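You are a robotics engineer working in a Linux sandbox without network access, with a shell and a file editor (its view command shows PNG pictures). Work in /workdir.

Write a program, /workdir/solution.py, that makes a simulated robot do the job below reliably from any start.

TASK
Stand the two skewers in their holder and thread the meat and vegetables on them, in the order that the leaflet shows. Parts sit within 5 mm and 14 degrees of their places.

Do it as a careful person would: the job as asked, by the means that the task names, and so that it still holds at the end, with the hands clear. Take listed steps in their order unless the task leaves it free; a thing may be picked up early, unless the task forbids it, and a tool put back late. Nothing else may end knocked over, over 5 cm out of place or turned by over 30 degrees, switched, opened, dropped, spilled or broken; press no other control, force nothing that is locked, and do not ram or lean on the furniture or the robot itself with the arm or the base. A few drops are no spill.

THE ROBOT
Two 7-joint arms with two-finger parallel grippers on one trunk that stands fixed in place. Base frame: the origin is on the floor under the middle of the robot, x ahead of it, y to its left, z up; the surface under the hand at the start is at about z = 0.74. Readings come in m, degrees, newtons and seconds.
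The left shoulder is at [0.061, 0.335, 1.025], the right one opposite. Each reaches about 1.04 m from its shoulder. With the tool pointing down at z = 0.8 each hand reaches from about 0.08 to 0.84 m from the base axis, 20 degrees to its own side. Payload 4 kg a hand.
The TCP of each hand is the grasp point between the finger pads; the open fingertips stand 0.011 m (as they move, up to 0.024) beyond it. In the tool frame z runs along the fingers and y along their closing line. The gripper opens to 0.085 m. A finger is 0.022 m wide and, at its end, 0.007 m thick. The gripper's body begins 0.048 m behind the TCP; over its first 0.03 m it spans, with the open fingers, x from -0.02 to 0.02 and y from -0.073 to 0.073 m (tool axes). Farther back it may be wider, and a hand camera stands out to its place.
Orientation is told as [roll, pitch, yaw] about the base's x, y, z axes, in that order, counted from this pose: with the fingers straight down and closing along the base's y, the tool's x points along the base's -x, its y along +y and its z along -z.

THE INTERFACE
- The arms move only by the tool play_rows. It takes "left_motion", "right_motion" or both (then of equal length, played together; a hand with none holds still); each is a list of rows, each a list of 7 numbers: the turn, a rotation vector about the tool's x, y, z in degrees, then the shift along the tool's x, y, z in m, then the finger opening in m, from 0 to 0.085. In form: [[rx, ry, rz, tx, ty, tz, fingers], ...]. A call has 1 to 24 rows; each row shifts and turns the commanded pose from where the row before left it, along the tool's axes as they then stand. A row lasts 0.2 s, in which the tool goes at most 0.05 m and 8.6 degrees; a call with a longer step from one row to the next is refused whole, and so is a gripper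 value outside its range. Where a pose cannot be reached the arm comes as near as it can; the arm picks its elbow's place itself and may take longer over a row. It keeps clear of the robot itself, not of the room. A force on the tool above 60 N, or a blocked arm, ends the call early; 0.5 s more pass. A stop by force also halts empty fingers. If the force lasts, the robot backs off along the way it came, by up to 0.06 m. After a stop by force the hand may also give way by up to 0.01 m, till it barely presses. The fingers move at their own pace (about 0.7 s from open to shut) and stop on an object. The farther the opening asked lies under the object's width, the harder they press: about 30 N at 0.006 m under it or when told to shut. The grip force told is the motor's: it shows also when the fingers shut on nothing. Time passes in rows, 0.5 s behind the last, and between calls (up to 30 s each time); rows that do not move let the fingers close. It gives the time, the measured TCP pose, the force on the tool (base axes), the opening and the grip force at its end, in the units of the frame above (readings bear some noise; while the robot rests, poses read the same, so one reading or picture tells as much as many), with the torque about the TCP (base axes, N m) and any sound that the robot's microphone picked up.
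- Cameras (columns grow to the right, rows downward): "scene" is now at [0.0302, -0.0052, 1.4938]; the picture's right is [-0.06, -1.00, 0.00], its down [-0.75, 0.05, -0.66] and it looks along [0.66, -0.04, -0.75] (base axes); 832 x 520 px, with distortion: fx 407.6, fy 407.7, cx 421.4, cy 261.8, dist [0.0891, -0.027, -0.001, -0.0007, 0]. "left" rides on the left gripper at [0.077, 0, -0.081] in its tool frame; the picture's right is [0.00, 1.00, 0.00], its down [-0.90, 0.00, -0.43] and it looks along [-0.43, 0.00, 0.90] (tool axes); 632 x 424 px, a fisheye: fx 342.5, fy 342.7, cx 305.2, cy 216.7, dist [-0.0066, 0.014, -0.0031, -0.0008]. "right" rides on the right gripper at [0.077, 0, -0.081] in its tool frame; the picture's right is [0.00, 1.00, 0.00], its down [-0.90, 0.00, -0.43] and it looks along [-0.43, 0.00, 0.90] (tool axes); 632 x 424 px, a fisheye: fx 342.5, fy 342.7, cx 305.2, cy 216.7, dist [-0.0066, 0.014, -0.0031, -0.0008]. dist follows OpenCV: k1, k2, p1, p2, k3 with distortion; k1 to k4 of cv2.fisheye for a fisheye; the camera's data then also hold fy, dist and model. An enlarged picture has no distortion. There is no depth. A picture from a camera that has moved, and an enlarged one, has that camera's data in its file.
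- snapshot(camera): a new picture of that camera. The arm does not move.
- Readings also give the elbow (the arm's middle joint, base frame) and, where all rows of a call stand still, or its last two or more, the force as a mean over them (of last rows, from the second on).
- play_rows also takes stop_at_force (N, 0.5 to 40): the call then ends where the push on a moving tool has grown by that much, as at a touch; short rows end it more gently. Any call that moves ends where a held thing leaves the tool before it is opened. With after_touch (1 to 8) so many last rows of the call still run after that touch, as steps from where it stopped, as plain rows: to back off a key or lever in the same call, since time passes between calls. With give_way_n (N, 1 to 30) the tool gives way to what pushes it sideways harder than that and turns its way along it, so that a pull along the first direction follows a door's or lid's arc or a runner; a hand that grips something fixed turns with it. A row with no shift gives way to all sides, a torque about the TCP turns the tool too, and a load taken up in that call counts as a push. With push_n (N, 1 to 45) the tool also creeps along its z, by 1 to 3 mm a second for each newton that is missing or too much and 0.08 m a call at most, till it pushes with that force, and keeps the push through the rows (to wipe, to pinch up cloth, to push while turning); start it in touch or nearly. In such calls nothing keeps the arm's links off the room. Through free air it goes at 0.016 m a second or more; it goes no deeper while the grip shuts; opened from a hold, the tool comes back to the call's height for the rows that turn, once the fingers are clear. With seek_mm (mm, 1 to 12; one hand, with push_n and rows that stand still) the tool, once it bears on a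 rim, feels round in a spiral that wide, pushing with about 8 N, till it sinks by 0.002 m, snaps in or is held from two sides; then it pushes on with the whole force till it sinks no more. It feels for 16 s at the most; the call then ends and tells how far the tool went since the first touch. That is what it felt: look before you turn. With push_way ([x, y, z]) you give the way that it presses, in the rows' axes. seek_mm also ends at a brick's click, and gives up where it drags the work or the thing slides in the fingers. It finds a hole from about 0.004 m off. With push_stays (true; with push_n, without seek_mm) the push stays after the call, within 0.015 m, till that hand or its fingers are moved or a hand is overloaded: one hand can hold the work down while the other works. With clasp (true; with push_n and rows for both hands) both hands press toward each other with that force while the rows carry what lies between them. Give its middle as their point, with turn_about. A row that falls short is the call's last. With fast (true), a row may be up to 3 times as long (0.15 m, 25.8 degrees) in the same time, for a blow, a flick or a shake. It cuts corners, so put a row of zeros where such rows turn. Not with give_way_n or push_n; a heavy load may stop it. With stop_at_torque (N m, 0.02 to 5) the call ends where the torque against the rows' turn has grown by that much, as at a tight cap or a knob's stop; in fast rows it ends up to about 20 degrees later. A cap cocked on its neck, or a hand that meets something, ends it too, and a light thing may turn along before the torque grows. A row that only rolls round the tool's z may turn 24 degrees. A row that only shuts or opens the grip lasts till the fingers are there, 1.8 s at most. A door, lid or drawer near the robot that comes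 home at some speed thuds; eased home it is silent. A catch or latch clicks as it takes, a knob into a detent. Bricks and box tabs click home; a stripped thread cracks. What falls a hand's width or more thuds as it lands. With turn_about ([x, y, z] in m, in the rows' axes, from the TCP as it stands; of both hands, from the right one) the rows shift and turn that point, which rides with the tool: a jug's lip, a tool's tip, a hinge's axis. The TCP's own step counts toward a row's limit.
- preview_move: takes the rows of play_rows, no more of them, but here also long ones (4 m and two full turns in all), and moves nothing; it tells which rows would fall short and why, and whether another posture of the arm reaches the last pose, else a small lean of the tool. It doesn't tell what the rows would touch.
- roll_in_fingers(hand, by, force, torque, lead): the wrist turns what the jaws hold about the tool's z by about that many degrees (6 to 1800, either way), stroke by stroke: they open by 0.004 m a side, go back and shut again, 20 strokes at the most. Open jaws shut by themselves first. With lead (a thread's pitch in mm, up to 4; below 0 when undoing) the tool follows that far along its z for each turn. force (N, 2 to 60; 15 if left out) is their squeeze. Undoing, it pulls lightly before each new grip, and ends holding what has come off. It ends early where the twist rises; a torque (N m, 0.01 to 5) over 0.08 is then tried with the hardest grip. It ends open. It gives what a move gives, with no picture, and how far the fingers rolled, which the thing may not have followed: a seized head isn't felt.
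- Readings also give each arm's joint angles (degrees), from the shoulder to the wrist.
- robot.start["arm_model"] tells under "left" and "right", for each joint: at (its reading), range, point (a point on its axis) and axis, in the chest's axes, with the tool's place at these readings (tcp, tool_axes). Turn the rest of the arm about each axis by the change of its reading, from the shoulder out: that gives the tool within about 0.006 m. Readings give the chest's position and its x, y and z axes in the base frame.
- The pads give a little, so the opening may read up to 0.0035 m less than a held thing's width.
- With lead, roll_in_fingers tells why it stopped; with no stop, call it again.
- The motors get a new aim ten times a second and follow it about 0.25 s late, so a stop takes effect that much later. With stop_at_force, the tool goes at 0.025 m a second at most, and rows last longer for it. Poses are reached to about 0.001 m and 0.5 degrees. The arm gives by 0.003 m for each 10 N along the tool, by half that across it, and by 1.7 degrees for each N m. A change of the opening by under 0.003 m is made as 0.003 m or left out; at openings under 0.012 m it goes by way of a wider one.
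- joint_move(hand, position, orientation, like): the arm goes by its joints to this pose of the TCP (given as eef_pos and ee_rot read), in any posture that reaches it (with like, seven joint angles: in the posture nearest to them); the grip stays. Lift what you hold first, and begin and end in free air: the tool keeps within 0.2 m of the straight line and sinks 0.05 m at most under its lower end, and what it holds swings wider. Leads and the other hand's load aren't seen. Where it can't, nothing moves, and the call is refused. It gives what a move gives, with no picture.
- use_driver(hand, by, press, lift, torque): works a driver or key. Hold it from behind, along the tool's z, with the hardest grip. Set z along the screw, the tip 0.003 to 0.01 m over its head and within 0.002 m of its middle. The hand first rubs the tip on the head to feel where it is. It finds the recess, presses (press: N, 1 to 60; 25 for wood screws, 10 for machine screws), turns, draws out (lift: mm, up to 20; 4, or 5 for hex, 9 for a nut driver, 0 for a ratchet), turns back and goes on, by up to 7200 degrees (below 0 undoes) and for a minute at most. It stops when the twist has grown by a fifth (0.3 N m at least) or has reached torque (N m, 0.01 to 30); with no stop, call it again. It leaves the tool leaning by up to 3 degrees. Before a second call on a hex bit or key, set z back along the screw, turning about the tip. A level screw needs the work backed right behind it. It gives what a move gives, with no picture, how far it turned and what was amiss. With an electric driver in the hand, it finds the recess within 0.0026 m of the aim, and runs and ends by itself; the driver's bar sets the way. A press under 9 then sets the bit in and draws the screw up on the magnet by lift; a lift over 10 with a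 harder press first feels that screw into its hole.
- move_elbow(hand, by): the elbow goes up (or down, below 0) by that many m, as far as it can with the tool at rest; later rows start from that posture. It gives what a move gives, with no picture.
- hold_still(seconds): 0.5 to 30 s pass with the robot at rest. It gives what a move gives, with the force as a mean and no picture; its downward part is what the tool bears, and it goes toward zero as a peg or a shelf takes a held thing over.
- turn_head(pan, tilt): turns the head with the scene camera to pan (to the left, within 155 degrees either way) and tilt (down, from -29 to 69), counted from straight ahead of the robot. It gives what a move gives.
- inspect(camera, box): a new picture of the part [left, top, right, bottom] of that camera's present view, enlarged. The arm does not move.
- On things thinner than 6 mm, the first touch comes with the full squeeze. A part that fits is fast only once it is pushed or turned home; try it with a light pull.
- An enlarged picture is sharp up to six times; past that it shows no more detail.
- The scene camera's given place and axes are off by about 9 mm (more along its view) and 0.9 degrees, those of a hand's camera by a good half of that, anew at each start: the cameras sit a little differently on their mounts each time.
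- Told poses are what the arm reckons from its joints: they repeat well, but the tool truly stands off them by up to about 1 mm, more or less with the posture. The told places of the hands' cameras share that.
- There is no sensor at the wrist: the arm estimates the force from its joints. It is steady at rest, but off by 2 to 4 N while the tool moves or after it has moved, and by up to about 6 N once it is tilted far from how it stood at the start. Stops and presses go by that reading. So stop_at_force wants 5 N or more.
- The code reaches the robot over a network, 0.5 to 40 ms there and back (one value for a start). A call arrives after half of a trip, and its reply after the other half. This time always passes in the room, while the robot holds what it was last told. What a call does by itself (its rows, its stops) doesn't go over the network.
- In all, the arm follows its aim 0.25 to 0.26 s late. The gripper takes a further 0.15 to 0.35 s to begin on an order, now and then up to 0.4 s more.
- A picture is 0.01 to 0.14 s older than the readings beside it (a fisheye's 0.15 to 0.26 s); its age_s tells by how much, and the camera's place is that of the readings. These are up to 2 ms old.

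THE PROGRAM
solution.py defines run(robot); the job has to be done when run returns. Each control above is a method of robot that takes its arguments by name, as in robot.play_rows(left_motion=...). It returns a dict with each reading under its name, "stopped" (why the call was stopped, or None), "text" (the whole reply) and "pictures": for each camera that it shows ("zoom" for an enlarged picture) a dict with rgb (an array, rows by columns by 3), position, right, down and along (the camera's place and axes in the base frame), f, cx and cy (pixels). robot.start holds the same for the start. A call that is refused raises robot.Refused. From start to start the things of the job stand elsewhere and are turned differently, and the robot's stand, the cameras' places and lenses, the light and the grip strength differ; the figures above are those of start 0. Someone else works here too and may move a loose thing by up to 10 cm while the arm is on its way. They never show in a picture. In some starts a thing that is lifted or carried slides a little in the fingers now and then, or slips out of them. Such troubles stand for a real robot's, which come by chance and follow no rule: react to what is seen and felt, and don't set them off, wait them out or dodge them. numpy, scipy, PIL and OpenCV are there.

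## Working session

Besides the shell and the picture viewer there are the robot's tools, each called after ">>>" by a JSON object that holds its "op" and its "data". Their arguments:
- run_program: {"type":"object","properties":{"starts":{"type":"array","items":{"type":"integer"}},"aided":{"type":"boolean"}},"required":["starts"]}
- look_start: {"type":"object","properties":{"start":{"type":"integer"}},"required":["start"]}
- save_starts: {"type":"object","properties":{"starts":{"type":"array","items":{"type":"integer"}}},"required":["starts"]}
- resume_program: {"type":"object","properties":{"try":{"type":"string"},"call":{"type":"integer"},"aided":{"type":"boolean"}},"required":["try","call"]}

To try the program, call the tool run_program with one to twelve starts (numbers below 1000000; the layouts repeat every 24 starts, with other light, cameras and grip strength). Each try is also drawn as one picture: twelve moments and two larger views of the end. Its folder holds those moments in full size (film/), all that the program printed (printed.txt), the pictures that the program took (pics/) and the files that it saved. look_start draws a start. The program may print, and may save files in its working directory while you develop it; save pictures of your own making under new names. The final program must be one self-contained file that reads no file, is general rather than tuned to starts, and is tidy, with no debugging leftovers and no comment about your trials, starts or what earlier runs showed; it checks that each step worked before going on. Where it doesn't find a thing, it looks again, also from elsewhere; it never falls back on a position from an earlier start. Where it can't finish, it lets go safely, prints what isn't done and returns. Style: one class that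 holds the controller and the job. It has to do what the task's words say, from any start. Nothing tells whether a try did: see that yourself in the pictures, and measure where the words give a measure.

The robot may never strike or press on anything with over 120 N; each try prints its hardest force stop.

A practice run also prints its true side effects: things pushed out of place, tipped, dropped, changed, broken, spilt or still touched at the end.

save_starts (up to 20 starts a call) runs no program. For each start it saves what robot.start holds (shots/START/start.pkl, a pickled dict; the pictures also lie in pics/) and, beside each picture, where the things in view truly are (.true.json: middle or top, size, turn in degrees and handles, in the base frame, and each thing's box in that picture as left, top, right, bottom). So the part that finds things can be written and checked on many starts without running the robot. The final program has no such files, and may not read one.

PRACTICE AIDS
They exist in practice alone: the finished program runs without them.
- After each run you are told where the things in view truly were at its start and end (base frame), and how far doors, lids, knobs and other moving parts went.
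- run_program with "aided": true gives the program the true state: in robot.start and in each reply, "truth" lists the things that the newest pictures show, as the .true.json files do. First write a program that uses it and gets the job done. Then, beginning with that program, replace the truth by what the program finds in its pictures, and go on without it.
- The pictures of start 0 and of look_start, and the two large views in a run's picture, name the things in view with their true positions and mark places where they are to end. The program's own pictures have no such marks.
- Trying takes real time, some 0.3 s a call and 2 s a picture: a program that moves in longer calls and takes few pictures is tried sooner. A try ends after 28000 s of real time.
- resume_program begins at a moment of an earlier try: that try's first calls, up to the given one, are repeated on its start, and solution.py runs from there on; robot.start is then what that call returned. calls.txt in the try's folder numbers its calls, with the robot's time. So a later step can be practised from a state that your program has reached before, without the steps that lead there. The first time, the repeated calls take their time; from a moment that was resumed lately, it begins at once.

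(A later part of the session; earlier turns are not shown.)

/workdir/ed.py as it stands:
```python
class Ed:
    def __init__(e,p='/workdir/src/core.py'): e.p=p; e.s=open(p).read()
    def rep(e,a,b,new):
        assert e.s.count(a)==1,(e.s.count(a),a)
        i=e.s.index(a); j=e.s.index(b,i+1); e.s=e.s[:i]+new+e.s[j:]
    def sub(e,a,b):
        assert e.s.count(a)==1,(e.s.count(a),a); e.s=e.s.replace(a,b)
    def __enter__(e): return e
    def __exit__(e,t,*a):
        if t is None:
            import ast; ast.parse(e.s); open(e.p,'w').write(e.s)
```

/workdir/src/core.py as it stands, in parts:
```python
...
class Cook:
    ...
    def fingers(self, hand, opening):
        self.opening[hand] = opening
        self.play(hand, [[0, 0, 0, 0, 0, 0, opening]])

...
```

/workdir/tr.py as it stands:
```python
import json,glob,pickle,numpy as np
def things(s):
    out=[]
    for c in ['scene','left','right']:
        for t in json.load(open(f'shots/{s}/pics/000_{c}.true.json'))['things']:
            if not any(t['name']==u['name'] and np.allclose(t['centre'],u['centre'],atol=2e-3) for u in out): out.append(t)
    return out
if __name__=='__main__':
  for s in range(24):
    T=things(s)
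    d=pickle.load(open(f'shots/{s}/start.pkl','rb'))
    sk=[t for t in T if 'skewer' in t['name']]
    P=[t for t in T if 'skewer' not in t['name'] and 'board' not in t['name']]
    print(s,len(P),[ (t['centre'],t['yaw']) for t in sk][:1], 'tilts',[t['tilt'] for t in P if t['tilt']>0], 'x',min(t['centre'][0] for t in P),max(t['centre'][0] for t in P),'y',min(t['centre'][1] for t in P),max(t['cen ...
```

```bash
cd /workdir && sed -n 1240,1630p src/core.py
```

```text
            plan, front = self.plan_move(piece, taker, False), self.front(taker)
            others = [other for other in self.pieces if other is not piece]
            if not plan:
                others = [other for other in others if distance(other, piece.centre) < .09]
            elif (piece.flat and not lookup(self.in_the_way(), piece.centre)
                  and distance(piece, front) < np.linalg.norm(plan[1][:2] - front) + .1):
                others = sorted(others, key=lambda other: distance(other, front))[:3]
            else:
                others = []
            if others:
                piece = others[self.random.integers(len(others))]
                self.examine(piece)
                plan = self.plan_move(piece, OTHER[taker], False)
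        if not plan:
            raise RuntimeError('there is no way to move the %s' % piece.kind)
        grasp, pose = plan
        self.take(piece, grasp)
        self.move(grasp.hand, [self.hover(grasp.pose)], step=.025)
        self.put(grasp.hand, pose)
        self.laid[piece.kind] = pose[:2]
        self.failures += not ready

    # ---- Standing the skewers ------------------------------------------------------------------

    @staticmethod
    def fit_handle(sights, middle, way, freedom):
        """Fits a handle's middle and direction to its sides and its butt, changing both only along
        the rows of freedom."""
        def changed(change):
            shift, turn = change.reshape(2, -1) @ freedom
            return middle + shift / 1000, unit(way + turn / 25)

        def misses(change, sides, butts):
            centre, direction = changed(change)
            errors = [change * .02, [change.reshape(2, -1)[1] @ freedom @ way]]
            for (place, rays), (_, normals) in zip(sides, butts):
                across = np.cross(rays, direction)
                errors.append((np.abs(across @ (centre - place)) / np.linalg.norm(across, axis=1) - HANDLE_RADIUS) / .0007)
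                along = np.abs(normals @ direction).clip(0, 1)
                errors.append((normals @ (centre - place) + HANDLE / 2 * along + HANDLE_RADIUS * np.sqrt(1 - along ** 2)) / .0007)
            return np.concatenate(errors)

        change = np.zeros(2 * len(freedom))
        for loss in ('soft_l1', 'cauchy'):
            centre, direction = changed(change)
            sides, butts = [], []
            for seen in sights:
                line = np.diff(project(seen.view, [centre, centre + direction * .01]), axis=0)[0]
                along = seen.outline @ line
                along = (along - along.min()) / np.ptp(along)
                pixels = seen.outline[(along > .2) & (along < .75)]
                sides.append((seen.view.place, np.array([ray(seen.view, p) for p in pixels[::len(pixels) // 40 + 1]])))
                normals = tangents(seen.view, seen.outline, 48, seen.within)
                butts.append((seen.view.place, normals[normals @ direction < -.4]))
            change = least_squares(misses, change, args=(sides, butts), loss=loss).x
        return changed(change)

    @staticmethod
    def skewer_hands(skewer):
        """The hands, first the one that reaches a skewer best, leaning toward its tip."""
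        return sorted(SIDE, key=lambda hand: np.linalg.norm(skewer.middle + skewer.way * .2 - SHOULDER[hand]))

    def examine_skewer(self, skewer):
        """Looks at a lying skewer from both sides; gives the point on its blade to take it by."""
        hand = self.skewer_hands(skewer)[self.failures % 3 // 2]
        across = np.cross(UP, skewer.way)
        ends = [skewer.middle + skewer.way * along for along in (-HANDLE / 2, HANDLE / 2, .09)]
        offsets = [across * a + skewer.way * b + UP * .18 for a, b in ((.07, 0), (-.07, 0), (0, .03), (.04, -.05), (-.04, .05))]
        sights = []
        for _ in self.viewpoints(hand, skewer.middle + skewer.way * .03, offsets):
            sights.append(self.silhouette(self.zoom(hand, ends, .028), ('handle', 'chicken'), ends[:2], .022, .55))
            if len(sights) == 2:
                break
        else:
            raise RuntimeError('there is no way to look at the skewer')
        middle, way = self.fit_handle(sights, skewer.middle, skewer.way, np.eye(3))
        point = middle + way * (GRIP_AT - HANDLE / 2)
        found = [self.blade_near(seen.view, point, way) for seen in sights]
        point = crossing([s.view.place for s in sights], [unit(p - s.view.place) for p, s in zip(found, sights)])
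        skewer.middle, skewer.way = middle, unit(point - middle)
        return point

    @staticmethod
    def blade_near(view, point, way):
        strength, found = stripe(view, point - way * .014, point + way * .014, np.arange(.0025, .007, .0005), .005)
        if strength < .4:
            raise RuntimeError('the blade is not where it was')
        return found

    def hanging(self, socket, yaw, point, way, height):
        """The pose at which a held skewer (point and way in the tool's frame) stands over a socket."""
        pose = np.r_[0, 0, 0, yaw, 0, np.degrees(np.arctan2(way[0], -way[2]))]
        pose[:3] = lifted(self.sockets[socket], height + GRIP_AT) - axes(pose) @ point
        return pose

    def inserting(self, hand, socket, point, way, by_edges=True):
        """The poses over a socket and in it at which the blade's wide side lies along the holder."""
        yaw = 180 + self.holder[2] - (0 if by_edges else 90 * SIDE[hand])
        return [self.hanging(socket, yaw, point, way, height) for height in (RIM + .02, PLATE)]

    def plan_skewer(self, skewer, point):
        """Chooses hand, socket and grasp, and a pose at which the scene camera sees the hanging skewer."""
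        heights = self.heights(skewer)
        jobs = [(hand, socket) for hand in self.skewer_hands(skewer) for socket in (OTHER[hand], hand)
                if socket not in self.standing]
        for (hand, socket), (tilt, depth) in product(jobs, ((-20, .008), (-20, .005), (-10, .004), (-3, .003))):
            yaw = near_turn(bearing(skewer.way) + 180, self.easy_yaw(hand, point))
            pose = np.r_[point, yaw, 0, tilt]
            pose[:3] -= axes(pose)[:, 2] * (fingertip(BLADE_WIDE) - depth)
            if not self.comfortable(hand, pose) or clearance(heights, pose, gripper(.024, BLADE_WIDE)) < .0015:
                continue
            held_at, way = (point - pose[:3]) @ axes(pose), skewer.way @ axes(pose)
            along = held_at + np.outer(np.arange(-GRIP_AT, LENGTH - GRIP_AT, .012), way)
            points = (along[:, None] + .008 * np.vstack([np.eye(3), -np.eye(3)])).reshape(-1, 3)
            route = self.dip(hand, pose, gripper(.024), taken=skewer)
            then = self.inserting(hand, socket, held_at, way)
            for aside in (-60, 60) if route else ():
                shown = self.hanging(socket, 180 + bearing(self.sockets[socket]) + aside, held_at, way, RIM + .025)
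                if self.route(hand, shown, np.vstack([gripper(BLADE_WIDE), points]), then, route):
                    return SimpleNamespace(hand=hand, socket=socket, pose=pose, shown=shown, then=then,
                                           point=held_at, way=way, points=points)
        raise RuntimeError('there is no way to take the skewer')

    def stand(self, skewer):
        """Takes a skewer by its blade, swings it upright and lowers its handle into a socket."""
        point = self.examine_skewer(skewer)
        plan = self.plan_skewer(skewer, point)
        hand, socket = plan.hand, plan.socket
        self.park(OTHER[hand])
        self.go(hand, self.hover(plan.pose), .024, [plan.pose])
        ahead = point + skewer.way * .03
        if np.linalg.norm(self.blade_near(self.zoom(hand, ahead, .03), ahead, skewer.way) - ahead) > .004:
            raise RuntimeError('the skewer has moved')
        if self.move(hand, [plan.pose], touch=9) and self.pose(hand)[2] > plan.pose[2] + .002:
            raise RuntimeError('the fingers met something on their way to the skewer')
        self.fingers(hand, 0)
        width = self.now[hand + '_grip_width']
        if not .0013 < width < .008:
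            raise RuntimeError('the fingers did not shut on the blade')
        self.held[hand] = SimpleNamespace(home=self.pose(hand), opening=.024, points=plan.points)
        self.skewers = [other for other in self.skewers if other is not skewer]
        self.move(hand, [self.hover(plan.pose)], step=.025)

        self.go(hand, plan.shown, then=plan.then)
        point, way = self.skewer_in_hand(hand, plan.point, plan.way)
        by_edges = self.now[hand + '_grip_width'] > (BLADE_WIDE + BLADE_THIN) / 2
        over, seated = self.inserting(hand, socket, point, way, by_edges)
        self.go(hand, over, then=[seated])
        self.occupied.add(socket)
        if not self.insert(hand, seated):
            self.occupied.remove(socket)
            raise RuntimeError('the handle does not go into the socket')
        del self.held[hand]
        self.back_off(hand, .03)

    def stands(self, socket):
        """Whether the scene camera sees a handle in a socket."""
        for hand in SIDE:
            self.park(hand)
        handle = lifted(self.sockets[socket], RIM + .008)
        view = self.zoom('scene', handle, .05)
        front = handle + unit((view.place - handle) * (1, 1, 0)) * HANDLE_RADIUS
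        patch = front + lattice((0, -.003, -.003), (0, .003, .003), .001)
        return self.share(view, patch, 'handle', 'chicken', 'rest') > .6

    def skewer_in_hand(self, hand, point, way):
        """Measures with the scene camera how a hanging skewer lies in the fingers."""
        pose = self.pose(hand)
        tool = axes(pose)
        middle = pose[:3] + tool @ (point - way * (GRIP_AT - HANDLE / 2))
        ends = [middle + tool @ way * along for along in (-HANDLE / 2, HANDLE / 2)]
        seen = self.silhouette(self.zoom('scene', ends, .035), ('handle', 'chicken', 'rest'), ends, .026)
        found, direction = self.fit_handle([seen], middle, tool @ way, tool.T[::2])
        if np.linalg.norm(found - middle) < .0022 and angle(direction, tool @ way) < 3:
            return point, way
        if np.linalg.norm(found - middle) > .018 or angle(direction, tool @ way) > 18:
            raise RuntimeError('the skewer has slid too far in the fingers')
        return (found + direction * (GRIP_AT - HANDLE / 2) - pose[:3]) @ tool, direction @ tool

    def insert(self, hand, seated):
        """Lowers a handle to the socket's floor, trying round about if it meets the rim; tells
        whether it went in."""
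        for x, y in ((0, 0), (.0025, 0), (-.0025, 0), (0, .0025), (0, -.0025)):
            over = shifted(seated, (x, y, RIM - PLATE + .008))
            self.move(hand, [over])
            self.settle(hand, over)
            touched = self.move(hand, [shifted(seated, (x, y, -.004))], touch=7)
            if self.pose(hand)[2] < seated[2] + .012 or not touched:
                return True
        return False

    def back_off(self, hand, opening):
        """Opens the fingers round a standing skewer and draws them away from it."""
        self.fingers(hand, opening)
        pose = self.pose(hand)
        self.move(hand, [shifted(pose, UP * .012 - unit(axes(pose)[:, 2] * (1, 1, 0)) * .07)], step=.025)

    # ---- Threading -----------------------------------------------------------------------------

    def threading_pose(self, hand, position):
        return np.r_[position, 180 + self.holder[2] - 90 * SIDE[hand], 0, THREAD_TILT]

    def find_blade(self, hand):
        """Measures the top of a standing blade with the hand turned as it is for threading."""
        line = [lifted(self.sockets[hand], TIP - below) for below in (.04, .014)]
        origins, directions = [], []
        for aside in (0, -.05):
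            x, y = self.on_holder((aside, (SOCKET_OFFSET + .062) * SIDE[hand]))
            self.go(hand, self.threading_pose(hand, (x, y, TIP - .035)), OPEN)
            view = self.zoom(hand, line, .016)
            sideways = abs(unit((line[0] - view.place)[:2]) @ spin(UP, self.holder[2])[:2, 0])
            width = BLADE_WIDE * sideways + BLADE_THIN * np.sqrt(1 - sideways ** 2)
            strength, point = stripe(view, *line, width + np.array([-.0004, 0, .0004]), .005)
            if strength < .15:
                raise RuntimeError('the %s blade is not to be seen' % hand)
            origins.append(view.place)
            directions.append(unit(point - view.place))
        self.blades[hand] = crossing(origins, directions)[:2]
        if np.linalg.norm(self.blades[hand] - self.sockets[hand]) > .006:
            del self.blades[hand]
            raise RuntimeError('the %s blade is not over its socket' % hand)

    def slot_in_hand(self, hand, kind, expected):
        """The middle of a held piece's slot, in the tool's frame, if it is as high as expected."""
        pose = self.pose(hand)
        mouth = pose[:3] + axes(pose) @ expected
        centre = mouth - UP * FOOD[kind][0][2]
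        seen = self.sight(self.zoom(hand, centre, .028), kind, centre, .028)
        if seen.slot is None:
            raise RuntimeError('the slot of the held %s is not to be seen' % kind)
        corners = [at_height(seen.view.place, ray(seen.view, pixel), mouth[2]) for pixel in cv2.convexHull(seen.slot)[:, 0]]
        middle = cv2.minAreaRect(np.float32(corners)[:, :2] * 1000)[0]
        return (lifted(np.array(middle) / 1000, mouth[2]) - pose[:3]) @ axes(pose)

    def thread(self, piece, grasp):
        """Takes a piece from the side, lowers it over the tip and leads it down to its seat."""
        hand, kind, thickness = grasp.hand, piece.kind, 2 * FOOD[piece.kind][0][2]
        self.take(piece, grasp)
        self.laid.pop(kind, None)
        pose = self.pose(hand)
        slot = self.slot_in_hand(hand, kind, (piece.centre + UP * thickness / 2 - pose[:3]) @ axes(pose))
        self.move(hand, [self.hover(pose)], step=.025)

        def with_bottom_at(z):
            goal = self.threading_pose(hand, lifted(self.blades[hand], z + thickness))
            return shifted(goal, -axes(goal) @ slot)

        self.go(hand, with_bottom_at(TIP + .03), then=[with_bottom_at(self.stack_top(hand))])
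        self.unchecked.add(hand)
        self.move(hand, [with_bottom_at(TIP + .004)])
        self.settle(hand, with_bottom_at(TIP + .004))
        seen = self.slot_in_hand(hand, kind, slot)
        if np.linalg.norm(seen - slot) > .0015:
            raise RuntimeError('the %s has slid in the fingers' % kind)
        for depth in (.005, .013):
            touched = self.move(hand, [with_bottom_at(TIP - depth)], touch=5.5, step=.003)
            slide = np.linalg.norm(self.slot_in_hand(hand, kind, seen) - seen)
            if slide > .0018 or (touched and self.pose(hand)[2] > with_bottom_at(TIP - depth)[2] + .002):
                self.move(hand, [with_bottom_at(TIP + .02)], step=.01)
                del self.blades[hand]
                raise RuntimeError('the tip missed the slot of the %s' % kind)
        seat = with_bottom_at(self.stack_top(hand) + .0015)
        try:
            for _ in range(3):
                if not self.move(hand, [seat], touch=7, step=.005) or self.pose(hand)[2] < seat[2] + .008:
                    break
        except RuntimeError as trouble:
            print(trouble)
        self.held.pop(hand, None)
        self.back_off(hand, grasp.opening + .008)

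    def seated(self, hand, kind):
        """Whether the hand's camera sees a piece of a kind on top of what is threaded."""
        top = lifted(self.sockets[hand], self.stack_top(hand) + 2 * FOOD[kind][0][2])
        if np.linalg.norm(self.pose(hand)[:3] - top) > .095 or self.failures:
            beside = self.on_holder((0, (SOCKET_OFFSET + .075) * SIDE[hand]))
            self.go(hand, self.threading_pose(hand, lifted(beside, top[2])), .06)
        patch = top + np.array([(x, y, 0) for x in (-.008, -.006, .006, .008) for y in (-.006, -.002, .002, .006)])
        return self.share(self.zoom(hand, top, .03), patch, kind) > .5

    # ---- The job -------------------------------------------------------------------------------

    def taker(self, piece):
        """The hand that is to thread a piece."""
        hands = [hand for hand in SIDE if piece.kind in RECIPE[hand]]
        return max(hands, key=lambda hand: SIDE[hand] * (piece.centre[1] - self.holder[1]))

    def advance_skewer(self):
        """Checks on a skewer just stood, or moves one piece out of the way, or stands one skewer."""
        for socket in self.occupied - self.standing:
            if self.stands(socket):
                self.standing.add(socket)
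                return
            self.occupied.remove(socket)
            raise RuntimeError('the skewer does not stand in its socket')
        self.survey('skewer')
        behind_skewers = self.holder_area((-.04, -.11), (.3, .11))
        area = self.in_the_way() if self.failures % 4 < 3 else behind_skewers
        blocking = [piece for piece in self.pieces if lookup(area, piece.centre)]
        if blocking and self.failures < 12:
            piece = sorted(blocking, key=lambda piece: piece.centre[0])[self.failures % len(blocking)]
            self.examine(piece)
            self.relocate(piece, self.taker(piece))
        else:
            self.stand(sorted(self.skewers, key=lambda s: -s.middle[0])[self.failures % len(self.skewers)])

    def advance_piece(self, hand, kind):
        """Checks on a piece just threaded, or threads one, or lays one so that it can be threaded."""
        if hand in self.unchecked:
            seated = self.seated(hand, kind)
            self.unchecked.remove(hand)
            if not seated:
                raise RuntimeError('the %s is not on its seat' % kind)
            self.threaded[hand].append(kind)
            return
        self.survey(kind)
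        if hand not in self.blades:
            self.find_blade(hand)
            self.park(hand)
        best = self.laid.get(kind, self.front(hand))
        pieces = sorted((p for p in self.pieces if p.kind == kind), key=lambda p: np.linalg.norm(p.centre[:2] - best))
        piece = pieces[self.failures // 3 % len(pieces)]
        self.examine(piece)
        grasp = self.threading_grasp(hand, piece, self.heights(piece)) if piece.flat else None
        if grasp and not self.can_thread(piece, grasp):
            self.park(hand)
            grasp = grasp if self.can_thread(piece, grasp) else None
        if grasp:
            self.thread(piece, grasp)
        else:
            self.failures += kind in self.laid and np.linalg.norm(piece.centre[:2] - self.laid[kind]) < .03
            self.relocate(piece, hand)

    def recover(self):
        """Puts back what a hand holds, or lets go and rises."""
        for hand in SIDE:
            if hand in self.held:
                if self.pose(hand)[2] < TIP + .04:
                    self.move(hand, [shifted(self.pose(hand), UP * .025)])
                self.put(hand, shifted(self.held[hand].home, UP * .001))
                self.unchecked.discard(hand)
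            pose = self.pose(hand)
            opening = max(self.opening[hand], min(OPEN, self.now[hand + '_grip_width'] + .008))
            if pose[2] < TIP + .04 and any(np.linalg.norm(pose[:2] - self.sockets[s]) < .025 for s in self.occupied):
                self.back_off(hand, max(opening, .05))
            elif pose[2] < TABLE + .06:
                self.fingers(hand, opening)
                self.move(hand, [self.hover(pose)])

    def persist(self, done, step, *arguments):
        """Repeats a step till something is done; tells whether it was."""
        self.failures, troubled = 0, False
        for _ in range(50):
            if done() or self.failures > 15:
                break
            try:
                if troubled:
                    self.recover()
                troubled = False
                step(*arguments)
            except (RuntimeError, self.robot.Refused) as trouble:
                print(trouble)
                self.failures += 1
                troubled = True
        return done()

    def cook(self):
        """Does the job's steps in order; gives what isn't done, or None."""
        if not self.persist(lambda: bool(self.sockets), self.prepare):
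            return 'the holder was not found, so nothing is done'
        for count in (1, 2):
            if not self.persist(lambda: len(self.standing) >= count, self.advance_skewer):
                return 'only %d of the skewers stand, and no food is threaded' % len(self.standing)
        for layer, hand in product(range(5), SIDE):
            if not self.persist(lambda: len(self.threaded[hand]) > layer, self.advance_piece, hand, RECIPE[hand][layer]):
                return 'not threaded: %s' % {h: RECIPE[h][len(self.threaded[h]):] for h in SIDE}
        return None

    def run(self):
        undone = self.cook()
        try:
            self.recover()
            for hand in SIDE:
                self.park(hand)
        except (RuntimeError, self.robot.Refused) as trouble:
            print(trouble)
        print('Not done: ' + undone if undone else 'Both skewers stand and are threaded.')


def run(robot):
    Cook(robot).run()
```

```bash
cd /workdir && cat src/devwrap.py && cat rs.py && cat b.sh && cat tb.sh && python3 - <<'E'
from ed import Ed
with Ed() as e:
    e.sub("""PINCH = 5.5
""","""PINCH = 5.5
SQUEEZE = {'lamb': .0045, 'chicken': .0045, 'pepper': .0045, 'onion': .0045, 'tomato': .0058}
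""")
    e.sub("""        for under in (.0045, .0075, .0105):
            for _ in range(2):
                self.fingers(hand, width - under)
""","""        for more in (0, .003, .006):
            for _ in range(2):
                self.fingers(hand, width - SQUEEZE[piece.kind] - more)
""")
E
cp src/core.py solution.py
```

```text
# ======================= dev wrapper (not part of the final program) =======================
import contextlib as _cl, pickle as _pk, time as _tm, traceback as _tb, copy as _cp, builtins as _bi
np.set_printoptions(suppress=True, precision=4, linewidth=200)
_LOG = []; _T0 = _tm.time(); _OPT = {}
def _fmt(v):
    if isinstance(v, SimpleNamespace):
        return '{' + ' '.join('%s=%s' % (k, _fmt(x)) for k, x in vars(v).items() if k in ('kind', 'centre', 'flat', 'hand', 'pose', 'hold', 'width', 'cost', 'put_tilt', 'middle', 'way', 'socket', 'camera') and not (k == 'centre' and hasattr(v, 'rgb'))) + (' tilt=%.0f yaw=%.0f' % (angle(v.axes[:, 2], UP), bearing(v.axes[:, 0])) if hasattr(v, 'kind') and v.axes is not None else '') + '}'
    if isinstance(v, np.ndarray):
        if v.shape == (6,): return '[%.1f %.1f %.1f|%.0f %.0f %.0f]' % (*(v[:3] * 1e3), *v[3:])
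        return '[' + ' '.join('%.1f' % x for x in v.ravel() * 1e3) + ']' if v.size <= 3 else 'arr'
    if isinstance(v, (list, tuple)): return '(' + ', '.join(_fmt(x) for x in v[:12]) + ')'
    return '%.4f' % v if isinstance(v, float) else str(v)
def _wrap(name, after=None, before=True):
    f = getattr(Cook, name)
    def g(self, *a, **k):
        if before: print('%.0f/%.0f > %s' % (self.now['t'], _tm.time() - _T0, name), *[_fmt(x) for x in a])
        r = f(self, *a, **k)
        if after: after(self, r, *a, **k)
        return r
    setattr(Cook, name, g)
def _truth(self, name, near):
    T = [t for t in getattr(self, '_tr', None) or [] if name in t['name']]
    if not T: return ''
    t = min(T, key=lambda t: np.linalg.norm(np.array(t['centre']) - near)); return 'TRUE %s err %s yaw %s tilt %s' % (t['centre'], _fmt(near - t['centre']), t['yaw'], t['tilt'])
def _pic(self, r, *a, **k):
    v = _cp.copy(r); v.rgb = None; v.classes = None; _LOG.append(dict(view=v, t=self.now['t'], white=self.whites.get(r.camera)))
    print('   pic', len(_LOG) - 1, r.camera, r.rgb.shape[:2])
def _mv(self, r, hand, way, touch=None, step=.045):
    e = self.pose(hand) - way[-1]; n = self.now
    extra = [l for l in n['text'].split('\n') if not l.startswith(('t:', 'left_', 'right_', 'chest', 'head')) and 'allow a turn' not in l and not l.startswith('stop')]
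    print('   mv %.0f' % n['t'], hand[0], len(way), _fmt(way[-1]), 'err', _fmt(e[:3]), 'q', np.round(self.joints(hand)).astype(int), 'ey %.2f' % n[hand + '_elbow'][1], 'g %.1f %.1f' % (n[hand + '_grip_width'] * 1e3, n[hand + '_grip_force']), 'STOP' if n['stopped'] else '')
def _play(self, r, hand, rows, **k):
    n = self.now
    if n['stopped'] or any(w in n['text'] for w in ('out of reach', 'leant', 'thud', 'sound')): print('   !!', [l[:110] for l in n['text'].split('\n') if not l.startswith(('t:', 'left_', 'right_', 'chest', 'head')) and 'allow a turn' not in l], 'F', n[hand + '_wrist_force'], 'g', n[hand + '_grip_width'], n[hand + '_grip_force'])
    if 'leant' in n['text']: _TROUBLE.append('KNOCK %.0f' % n['t'])
_wrap('snapshot', _pic, False); _wrap('zoom', _pic, False); _wrap('move', _mv, False); _wrap('play', _play, False)
_wrap('fingers', lambda s, r, h, *o: print('   fingers', h[0], _fmt(o), s.now[h + '_grip_width'], s.now[h + '_grip_force']), False)
_wrap('raise_elbow', lambda s, r, h: 'elbow' in s._last and print('   elbow %.0f' % s.now['t'], h, np.round(s.joints(h)).astype(int), s.now[h + '_elbow']), False)
_wrap('prepare', lambda s, r: print('  holder', s.holder, s.sockets, {c: _fmt(m[0] - (0 if c == 'scene' else CAMERA_PLACE)) for c, m in s.mounts.items()}, s.whites))
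_wrap('survey', lambda s, r, w: print('  ', ' '.join('%s%s' % (p.kind[:2], np.round(p.centre[:2] * 1e3).astype(int)) for p in s.pieces), _fmt(s.skewers)))
_wrap('examine', lambda s, r, p: print('  ', _fmt(p), _truth(s, p.kind, p.centre)))
_wrap('examine_skewer', lambda s, r, k: print('  ', _fmt(k), _fmt(r), _truth(s, 'beech', k.middle + k.way * (LENGTH - HANDLE) / 2)))
for _n in ('plan_move', 'plan_skewer', 'skewer_in_hand'): _wrap(_n, lambda s, r, *a: print('  %.0f ->' % (_tm.time() - _T0), _fmt(r)))
_wrap('slot_in_hand', lambda s, r, h, k, e: print('   slot', _fmt(r), 'change', _fmt(r - e), _truth(s, k, s.pose(h)[:3] + axes(s.pose(h)) @ r - UP * FOOD[k][0][2])), False)
_wrap('find_blade', lambda s, r, h: print('  blade', _fmt(s.blades[h]), 'vs socket', _fmt(s.blades[h] - s.sockets[h])))
_go = Cook.go
def _g(self, hand, goal, opening=None, then=()):
    t = _tm.time(); _go(self, hand, goal, opening, then)
_raise = Cook.raise_elbow
def _r(self, hand): self._last = ''; _raise(self, hand)
Cook.raise_elbow = _r
_wrap('untwist', lambda s, r, h: print('   untwisted %.0f' % s.now['t'], np.round(s.joints(h)).astype(int), _fmt(s.pose(h))))
_wrap('follow', lambda s, r, h, st: r or print('   strayed'), False)
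_wrap('share', lambda s, r, *a: print('   share %.2f' % r), False)
for _n in ('take', 'put', 'thread', 'stand', 'insert', 'recover'): _wrap(_n)
_stripe = stripe; _STR = []
def stripe(view, start, end, widths, span):
    r = _stripe(view, start, end, widths, span)
    if len(widths) > 2: print('   stripe %.3f' % r[0], _fmt(r[1] - (start + end) / 2))
    else: _STR.append(r[0])
    if len(_STR) == 18: print('   stripes %.2f %.2f' % (max(_STR[::2]), max(_STR[1::2]))); _STR.clear()
    return r
class _Spy:
    def __init__(s, robot): s.r = robot; s.start = robot.start; s.Refused = robot.Refused; s.cook = None
    def __getattr__(s, n):
        f = getattr(s.r, n)
        def g(**k):
            r = f(**k); s.cook._last = n
            if n in ('snapshot', 'inspect') and r.get('truth'): s.cook._tr = r['truth']
            return r
        return g
_persist = Cook.persist
def _p(self, done, step, *a):
    if _OPT.get('stop') and _OPT['stop'](self): return False
    def st(*a):
        d = {k: v for k, v in vars(self).items() if k not in ('robot', 'now', 'lenses')}; d['now'] = {k: v for k, v in self.now.items() if k != 'pictures'}
        d['lenses'] = {c: {**p, 'rgb': np.zeros(p['rgb'].shape[:2] + (0,), np.uint8)} for c, p in self.lenses.items()}; d['ground'] = None
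        _STATES.append(_pk.dumps(d))
        try: step(*a)
        except RuntimeError as e: _TROUBLE.append('%.0f %s' % (self.now['t'], e)); print('TROUBLE', end=' '); raise
    return _persist(self, done, st, *a)
Cook.persist = _p; _TROUBLE = []; _STATES = []
def run(robot):
    spy = _Spy(robot); c = spy.cook = Cook(spy); err = ''
    with open('out.txt', 'w', buffering=1) as f, _cl.redirect_stdout(f):
        try: c.run()
        except BaseException: err = _tb.format_exc(); print(err)
        finally: _pk.dump(_LOG, open('views.pkl', 'wb')); _pk.dump(_STATES, open('states.pkl', 'wb'))
    print('t %.0f real %.0f pics %d' % (c.now['t'], _tm.time() - _T0, len(_LOG)), 'standing', len(c.standing), 'threaded', [len(v) for v in c.threaded.values()], _TROUBLE[:14], err[-400:])
"""restore(run,start,t): a Cook in the logged state of the step that was running at time t, with that step's survey."""
from vw import *
from fake import *
import re
from types import SimpleNamespace as NS
def restore(run,start,t):
    st=[pickle.loads(s) for s in pickle.load(open(rd(run,start)+'/states.pkl','rb'))]
    d=[s for s in st if s['now']['t']<=t][-1]; L=open(rd(run,start)+'/out.txt').read().split('\n')
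    i=[i for i,l in enumerate(L) if '> survey' in l and int(l.split('/')[0])<=t][-1]
    p=[int(x.split()[1]) for x in L[i:i+300] if x.startswith('   pic') and 'scene' in x][:2]
    f=Fake(start); c=C.Cook(f); g=c.ground; vars(c).update({k:v for k,v in d.items() if k not in('ground','now')}); c.ground=g
    last={}
    for l in L:
        m=re.match(r'   mv (\d+) (.) .* q \[([^\]]*)\]',l) or re.match(r'   elbow (\d+) (.)\w+ \[([^\]]*)\]',l)
        if m and int(m[1])<=t: last['left' if m[2]=='l' else 'right']=np.array(m[3].split(),float)
    f.q.update(last); f.k.arms=c.arms; c.now=f.reply()
    for h in C.SIDE: c.yaw[h]=180
    V=views(run,start,p); S=[V[i] for i in p]; tb=c.chart(S); c.find_pieces(S,tb)
    if len(c.standing)<2: c.find_skewers(S,tb)
    return f,c,S
def show(c,S,extra=None):
    im=np.clip((c.heights()-.738)*6000,0,255).astype(np.uint8)
    flat=np.max([C.sample(v,v.rgb,C.lifted(C.MAP,C.TABLE)) for v in S],0)
    cv2.imwrite('v/a.png',np.vstack([flat[::-1,::-1],np.dstack([im]*3)[::-1,::-1]])[:,:,::-1])
#!/bin/bash
# dev build: core + logging wrapper + optional extra line
cat src/core.py src/devwrap.py > solution.py; echo "$1" >> solution.py; python3 -c "import ast;ast.parse(open('solution.py').read())"
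#!/bin/bash
# tb.sh run start [before] : context of troubles
grep -v "   pic\|   elbow" runs/$(printf %03d $1)_start$2/out.txt | grep -B${3:-8} -A${4:-0} "TROUBLE" | sed 's/ err \[[^]]*\] q \[[^]]*\] ey [-0-9.]*//; s/; the commanded pose.*//' | cut -c1-${5:-190}
```

```bash
cd /workdir && ./tb.sh 21 32 16 6 260
```

```text
   mv 231 l 2 [669.8 21.8 925.0|90 0 60] g 85.3 0.0 
   stripe 0.829 [-0.6 -0.3 0.0]
  blade [719.6 -41.8] vs socket [0.0 -1.4]
   mv 232 l 2 [669.4 65.5 942.5|103 0 55] g 85.3 0.1 
   mv 236 l 12 [670.0 329.6 1050.0|180 0 22] g 85.3 0.1 
236/358 > examine {kind=lamb centre=[651.3 120.1 766.0]}
   mv 238 l 7 [588.3 184.0 841.4|160 25 18] g 85.3 0.0 
   mv 240 l 8 [563.6 116.3 843.7|160 -25 18] g 85.3 0.0 
   {kind=lamb centre=[649.8 119.4 766.0] flat=True tilt=0 yaw=107} TRUE [0.65, 0.119, 0.766] err [-0.2 0.4 -0.0] yaw -72.0 tilt 0
240/366 > thread {kind=lamb centre=[649.8 119.4 766.0] flat=True tilt=0 yaw=107} {hand=left pose=[646.5 130.0 780.9|107 0 60] width=0.0296 hold=0.0037}
240/366 > take {kind=lamb centre=[649.8 119.4 766.0] flat=True tilt=0 yaw=107} {hand=left pose=[646.5 130.0 780.9|107 0 60] width=0.0296 hold=0.0037}
   fingers l (0.0386) 0.0392 0.0
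   mv 243 l 2 [578.4 119.0 839.6|150 -21 26] g 39.2 0.0 
   mv 245 l 2 [593.5 121.4 836.6|141 -16 33] g 39.2 0.1 
   mv 246 l 3 [616.2 125.1 832.0|126 -9 45] g 39.2 0.0 
   !! ['the left upper arm leant on something, up to 25 N', 'stops so far: 1', 'stopped in row 4 (left hand): the arm was blocked (upper arm on something outside)
TROUBLE the left arm fell short: stopped in row 4 (left hand): the arm was blocked (upper arm on something outside)
249/373 > recover
249/373 > survey lamb
   mv 250 l 2 [634.5 153.6 872.5|130 -4 45] g 39.2 0.1 
   mv 251 l 2 [643.4 197.6 916.9|142 -3 39] g 39.2 0.1 
   mv 253 l 6 [670.0 329.6 1050.0|180 0 22] g 39.2 0.1 
   la[695 266] la[731 156] la[798  60] ch[730 350] ch[628 272] ch[590  85] pe[ 619 -507] pe[ 658 -273] on[732  99] to[ 754 -467] ()
--
   mv 365 r 5 [642.2 -339.8 978.3|184 -0 34] g 39.2 0.1 
   mv 366 r 2 [630.5 -263.4 949.6|186 -0 38] g 39.2 0.1 
   mv 367 r 2 [618.7 -186.9 920.9|188 -0 43] g 39.2 0.1 
   mv 370 r 7 [577.6 80.7 820.4|194 0 60] g 39.2 0.2 
   mv 373 r 1 [576.6 79.7 775.4|194 0 60] g 39.2 0.0 
   fingers r (0.0259) 0.0295 7.2
   fingers r (0.0259) 0.0295 6.8
   slot [8.0 0.8 7.4] change [-0.0 1.6 -0.1] TRUE [0.589, 0.083, 0.766] err [-1.3 -2.1 -0.5] yaw 13.0 tilt 0
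   mv 376 r 1 [577.4 79.1 820.8|194 0 60] g 29.5 7.1 
   mv 377 r 2 [591.0 42.0 864.7|198 0 47] g 29.2 6.8 
   mv 382 r 19 [719.1 -169.9 1013.8|270 0 60] g 29.2 6.3 
   mv 384 r 1 [719.1 -169.9 987.8|270 0 60] g 29.2 6.7 
   mv 385 r 1 [719.1 -169.9 987.8|270 0 60] g 29.2 6.7 
   mv 386 r 1 [719.1 -169.9 987.8|270 0 60] g 29.2 6.8 
   mv 387 r 1 [719.1 -169.9 987.8|270 0 60] g 29.2 6.5 
   slot [7.1 0.1 5.9] change [-0.9 -0.7 -1.5] TRUE [0.72, -0.16, 0.978] err [-0.1 -1.7 0.1] yaw 86.0 tilt 3
TROUBLE the chicken has slid in the fingers
387/560 > recover
   mv 388 r 1 [719.7 -170.4 1013.5|269 -0 60] g 29.2 6.8 
388/562 > put right [577.4 79.1 776.8|194 0 60]
   mv 390 r 5 [667.8 -79.5 1020.0|242 -0 60] g 29.2 6.6 
   strayed
   mv 395 r 15 [612.2 11.6 930.4|197 -0 28] g 29.2 6.5 
--
   mv 867 l 2 [776.7 57.2 1005.5|176 -3 55] g 39.2 0.0 
   mv 868 l 2 [789.0 60.3 980.1|178 0 60] g 39.2 0.1 
   mv 870 l 2 [789.0 60.3 900.3|178 0 60] g 39.2 0.1 
   mv 871 l 2 [789.0 60.3 820.5|178 0 60] g 39.2 0.1 
   mv 874 l 1 [789.6 61.8 775.5|178 0 60] g 39.2 0.0 
   fingers l (0.0251) 0.0288 5.8
   fingers l (0.0251) 0.0284 7.1
   slot [9.7 0.7 8.1] change [0.2 1.6 0.4] TRUE [0.801, 0.059, 0.766] err [0.1 0.9 -0.0] yaw 177.0 tilt 0
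   mv 877 l 1 [789.3 61.1 820.7|178 0 60] g 28.4 6.7 
   mv 878 l 2 [789.1 60.8 900.4|178 0 60] g 28.4 6.1 
   mv 880 l 2 [789.1 60.8 980.1|178 0 60] g 28.4 6.5 
   mv 881 l 2 [783.8 53.8 1019.5|171 0 60] g 28.4 6.5 
   mv 882 l 2 [773.2 39.9 1018.5|158 0 60] g 28.4 6.2 
   mv 885 l 10 [720.4 -29.9 1013.7|90 0 60] g 28.4 6.5 
   mv 886 l 1 [720.4 -29.9 987.7|90 0 60] g 28.4 6.3 
   slot [8.7 0.5 6.4] change [-1.0 -0.2 -1.7] TRUE [0.721, -0.041, 0.976] err [-1.1 1.5 2.1] yaw 87.0 tilt 5
TROUBLE the lamb has slid in the fingers
886/1326 > recover
   mv 888 l 1 [720.4 -29.6 1012.8|90 -0 60] g 28.4 6.2 
888/1328 > put left [789.3 60.9 776.7|178 0 60]
   mv 890 l 8 [762.8 26.1 1017.3|144 0 60] g 28.4 6.1 
   mv 891 l 2 [773.4 40.1 1018.4|158 0 60] g 28.4 6.9 
   mv 893 l 2 [784.0 54.1 1019.5|171 0 60] g 28.4 6.2 
```

```bash
cd /workdir && grep -n "" runs/021_start32/out.txt | sed -n '/236\/358/,+22p' | grep -v "   pic" | cut -c1-330; grep -n "^ *[0-9]*.*24[0-9]\.[0-9]" runs/021_start32/calls.txt | head -20; cat fake.py
```

```text
211:236/358 > examine {kind=lamb centre=[651.3 120.1 766.0]}
212:   mv 238 l 7 [588.3 184.0 841.4|160 25 18] err [0.1 -1.0 0.4] q [-13  43 -20  98 -28  35  38] ey 0.40 g 85.3 0.0 
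214:   mv 240 l 8 [563.6 116.3 843.7|160 -25 18] err [-0.3 0.1 -0.8] q [ 63  44  39 100   5  30 -16] ey 0.07 g 85.3 0.0 
216:   {kind=lamb centre=[649.8 119.4 766.0] flat=True tilt=0 yaw=107} TRUE [0.65, 0.119, 0.766] err [-0.2 0.4 -0.0] yaw -72.0 tilt 0
217:240/366 > thread {kind=lamb centre=[649.8 119.4 766.0] flat=True tilt=0 yaw=107} {hand=left pose=[646.5 130.0 780.9|107 0 60] width=0.0296 hold=0.0037}
218:240/366 > take {kind=lamb centre=[649.8 119.4 766.0] flat=True tilt=0 yaw=107} {hand=left pose=[646.5 130.0 780.9|107 0 60] width=0.0296 hold=0.0037}
219:   fingers l (0.0386) 0.0392 0.0
220:   mv 243 l 2 [578.4 119.0 839.6|150 -21 26] err [0.4 0.2 0.8] q [ 55  39  32 112   8   8  -7] ey 0.11 g 39.2 0.0 
221:   mv 245 l 2 [593.5 121.4 836.6|141 -16 33] err [-0.6 -0.2 0.4] q [ 32  36  13 117  17  -9   2] ey 0.20 g 39.2 0.1 
222:   mv 246 l 3 [616.2 125.1 832.0|126 -9 45] err [0.7 -0.1 -0.9] q [ -8  45 -22 115  46 -18   6] ey 0.38 g 39.2 0.0 
223:   !! ['the left upper arm leant on something, up to 25 N', 'stops so far: 1', 'stopped in row 4 (left hand): the arm was blocked (upper arm on something outside); the commanded pose is now '] F [0.0, 1.4, -1.2] g 0.0392 0.0
224:TROUBLE the left arm fell short: stopped in row 4 (left hand): the arm was blocked (upper arm on something outside); the commanded pose is now the measured one
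225:249/373 > recover
226:249/373 > survey lamb
227:   mv 250 l 2 [634.5 153.6 872.5|130 -4 45] err [0.4 -0.0 0.5] q [-27  47 -45 109  57   0  -3] ey 0.47 g 39.2 0.1 
228:   mv 251 l 2 [643.4 197.6 916.9|142 -3 39] err [-0.5 -0.5 -0.3] q [-28  39 -47 107  49  11 -10] ey 0.46 g 39.2 0.1 
229:   mv 253 l 6 [670.0 329.6 1050.0|180 0 22] err [-0.2 0.4 0.0] q [-25  33 -45  74  31  61 -21] ey 0.43 g 39.2 0.1 
230:   elbow 255 left [-13  28 -22  75  14  57 -10] [0.2499, 0.3791, 1.3971]
233:   la[695 266] la[731 156] la[798  60] ch[730 350] ch[628 272] ch[590  85] pe[ 619 -507] pe[ 658 -273] on[732  99] to[ 754 -467] ()
156:156 240.5 s play_rows
157:157 240.6 s inspect
158:158 242.1 s play_rows
159:159 243.4 s play_rows
160:160 244.7 s play_rows
161:161 246.3 s play_rows
162:162 248.6 s play_rows
163:163 249.9 s play_rows
"""Kinematic stand-in for the robot: no pictures, no contacts."""
import os,sys,pickle,copy,numpy as np,cv2
sys.path.insert(0,'/workdir/src')
import core as C
from scipy.spatial.transform import Rotation
from tr import things
np.set_printoptions(suppress=True,precision=3,linewidth=200)
class Refused(Exception): pass
class Fake:
    Refused=Refused
    def __init__(s,n,now=None):
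        s.start=pickle.load(open(f'/workdir/shots/{n%24}/start.pkl','rb')); s.k=C.Cook(s)
        now=now or s.start
        s.q={h:np.array(now[h+'_joint angles'],float) for h in C.SIDE}; s.t=0; s.w={h:.085 for h in C.SIDE}; s.hit=[]; s.jm=0; w=float(os.environ.get('W',1)); s.W=np.array([1,1,1,1,w,w,w]); s.y0=y0of(n); s.wall=0
    def reply(s):
        r={'t':s.t,'stopped':None,'text':''}
        for h in C.SIDE:
            p,R,J,e=s.k.kinematics(h,s.q[h])
            r.update({h+'_eef_pos':p,h+'_ee_rot':Rotation.from_matrix(R@C.DOWN_AXES).as_euler('xyz',degrees=True),h+'_joint angles':s.q[h].copy(),h+'_elbow':e,h+'_grip_width':max(s.w[h],.006),h+'_grip_force':30. if s.w[h]==0 else 7.5,h+'_wrist_force':[0,0,0]})
        return r
    def track(s,h,p,R,q=None):
        q=s.q[h] if q is None else q
        for _ in range(3):
            tp,tR,J,e=s.k.kinematics(h,q); err=np.r_[p-tp,cv2.Rodrigues(R@tR.T)[0][:,0]]
            JW=J/s.W; q=q+np.degrees(JW.T@np.linalg.solve(J@JW.T+1e-5*np.eye(6),err))
        return q
    def play_rows(s,left_motion=None,right_motion=None,**k):
        h='left' if left_motion else 'right'; p,R,_,_=s.k.kinematics(h,s.q[h])
        for r in left_motion or right_motion:
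            for _ in range(2):
                p=p+R@np.array(r[3:6])/2 if _==0 else p+d; d=R@np.array(r[3:6])/2 if _==0 else d
                R=R@C.spin(r[:3],.5); s.q[h]=s.track(h,p,R)
            lo,hi=np.transpose(s.k.arms[h]['range'])
            if (s.q[h]<lo).any() or (s.q[h]>hi).any(): s.hit.append((h,s.q[h].round()))
            s.wall=max(s.wall,abs(s.k.kinematics(h,s.q[h])[3][1]-s.y0))
            s.w[h]=r[6]; s.t+=.2
        s.t+=.5; return s.reply()
    def move_elbow(s,hand,by):
        h=hand; p,R,J,e=s.k.kinematics(h,s.q[h]); z=e[2]+by; lo,hi=np.transpose(s.k.arms[h]['range'])
        for _ in range(150 if abs(s.q[h][5])>3 else 0):
            _,_,J,e=s.k.kinematics(h,s.q[h]); n=np.linalg.svd(J)[2][-1]
            c=[s.track(h,p,R,s.q[h]+n*g) for g in (2,-2)]; c=[q for q in c if (q>lo).all() and (q<hi).all()]
            if not c: break
            q=min(c,key=lambda q:abs(s.k.kinematics(h,q)[3][2]-z))
            if abs(s.k.kinematics(h,q)[3][2]-z)>abs(e[2]-z)-float(os.environ.get('E',.0006)): break
            s.q[h]=q
        s.t+=1.5; return s.reply()
    def joint_move(s,hand,position,orientation,like):
        R=Rotation.from_euler('xyz',orientation,degrees=True).as_matrix()@C.DOWN_AXES; q=np.array(like,float)
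        for _ in range(5): q=s.track(hand,np.array(position),R,q)
        s.q[hand]=q; s.t+=8; s.jm+=1; return s.reply()
    def hold_still(s,seconds): s.t+=seconds; return s.reply()
def y0of(n): return round([t for t in things(n%24) if 'beech' in t['name']][0]['centre'][1]+.003,2)
def cook(n):
    f=Fake(n); c=C.Cook(f); return f,c
def furnish(c,n):
    y0=y0of(n); c.holder=np.array([.72,y0,0.]); c.sockets={h:np.array([.72,y0+.06*s]) for h,s in C.SIDE.items()}
    g=c.ground; g[C.footprint([(.535,y0-.1),(.625,y0-.1),(.625,y0+.1),(.535,y0+.1)])]=C.REST
    for h in C.SIDE: g[C.footprint(c.sockets[h],.0115)]=C.RIM
    l=C.footprint([(.86,y0-.22),(1.1,y0-.22),(1.1,y0+.2),(.86,y0+.2)]); g[l]=.74+np.minimum(.025+2.1*.002*l.cumsum(0),.275)[l]
def qs(c,h): return str(np.round(c.joints(h)).astype(int))
```

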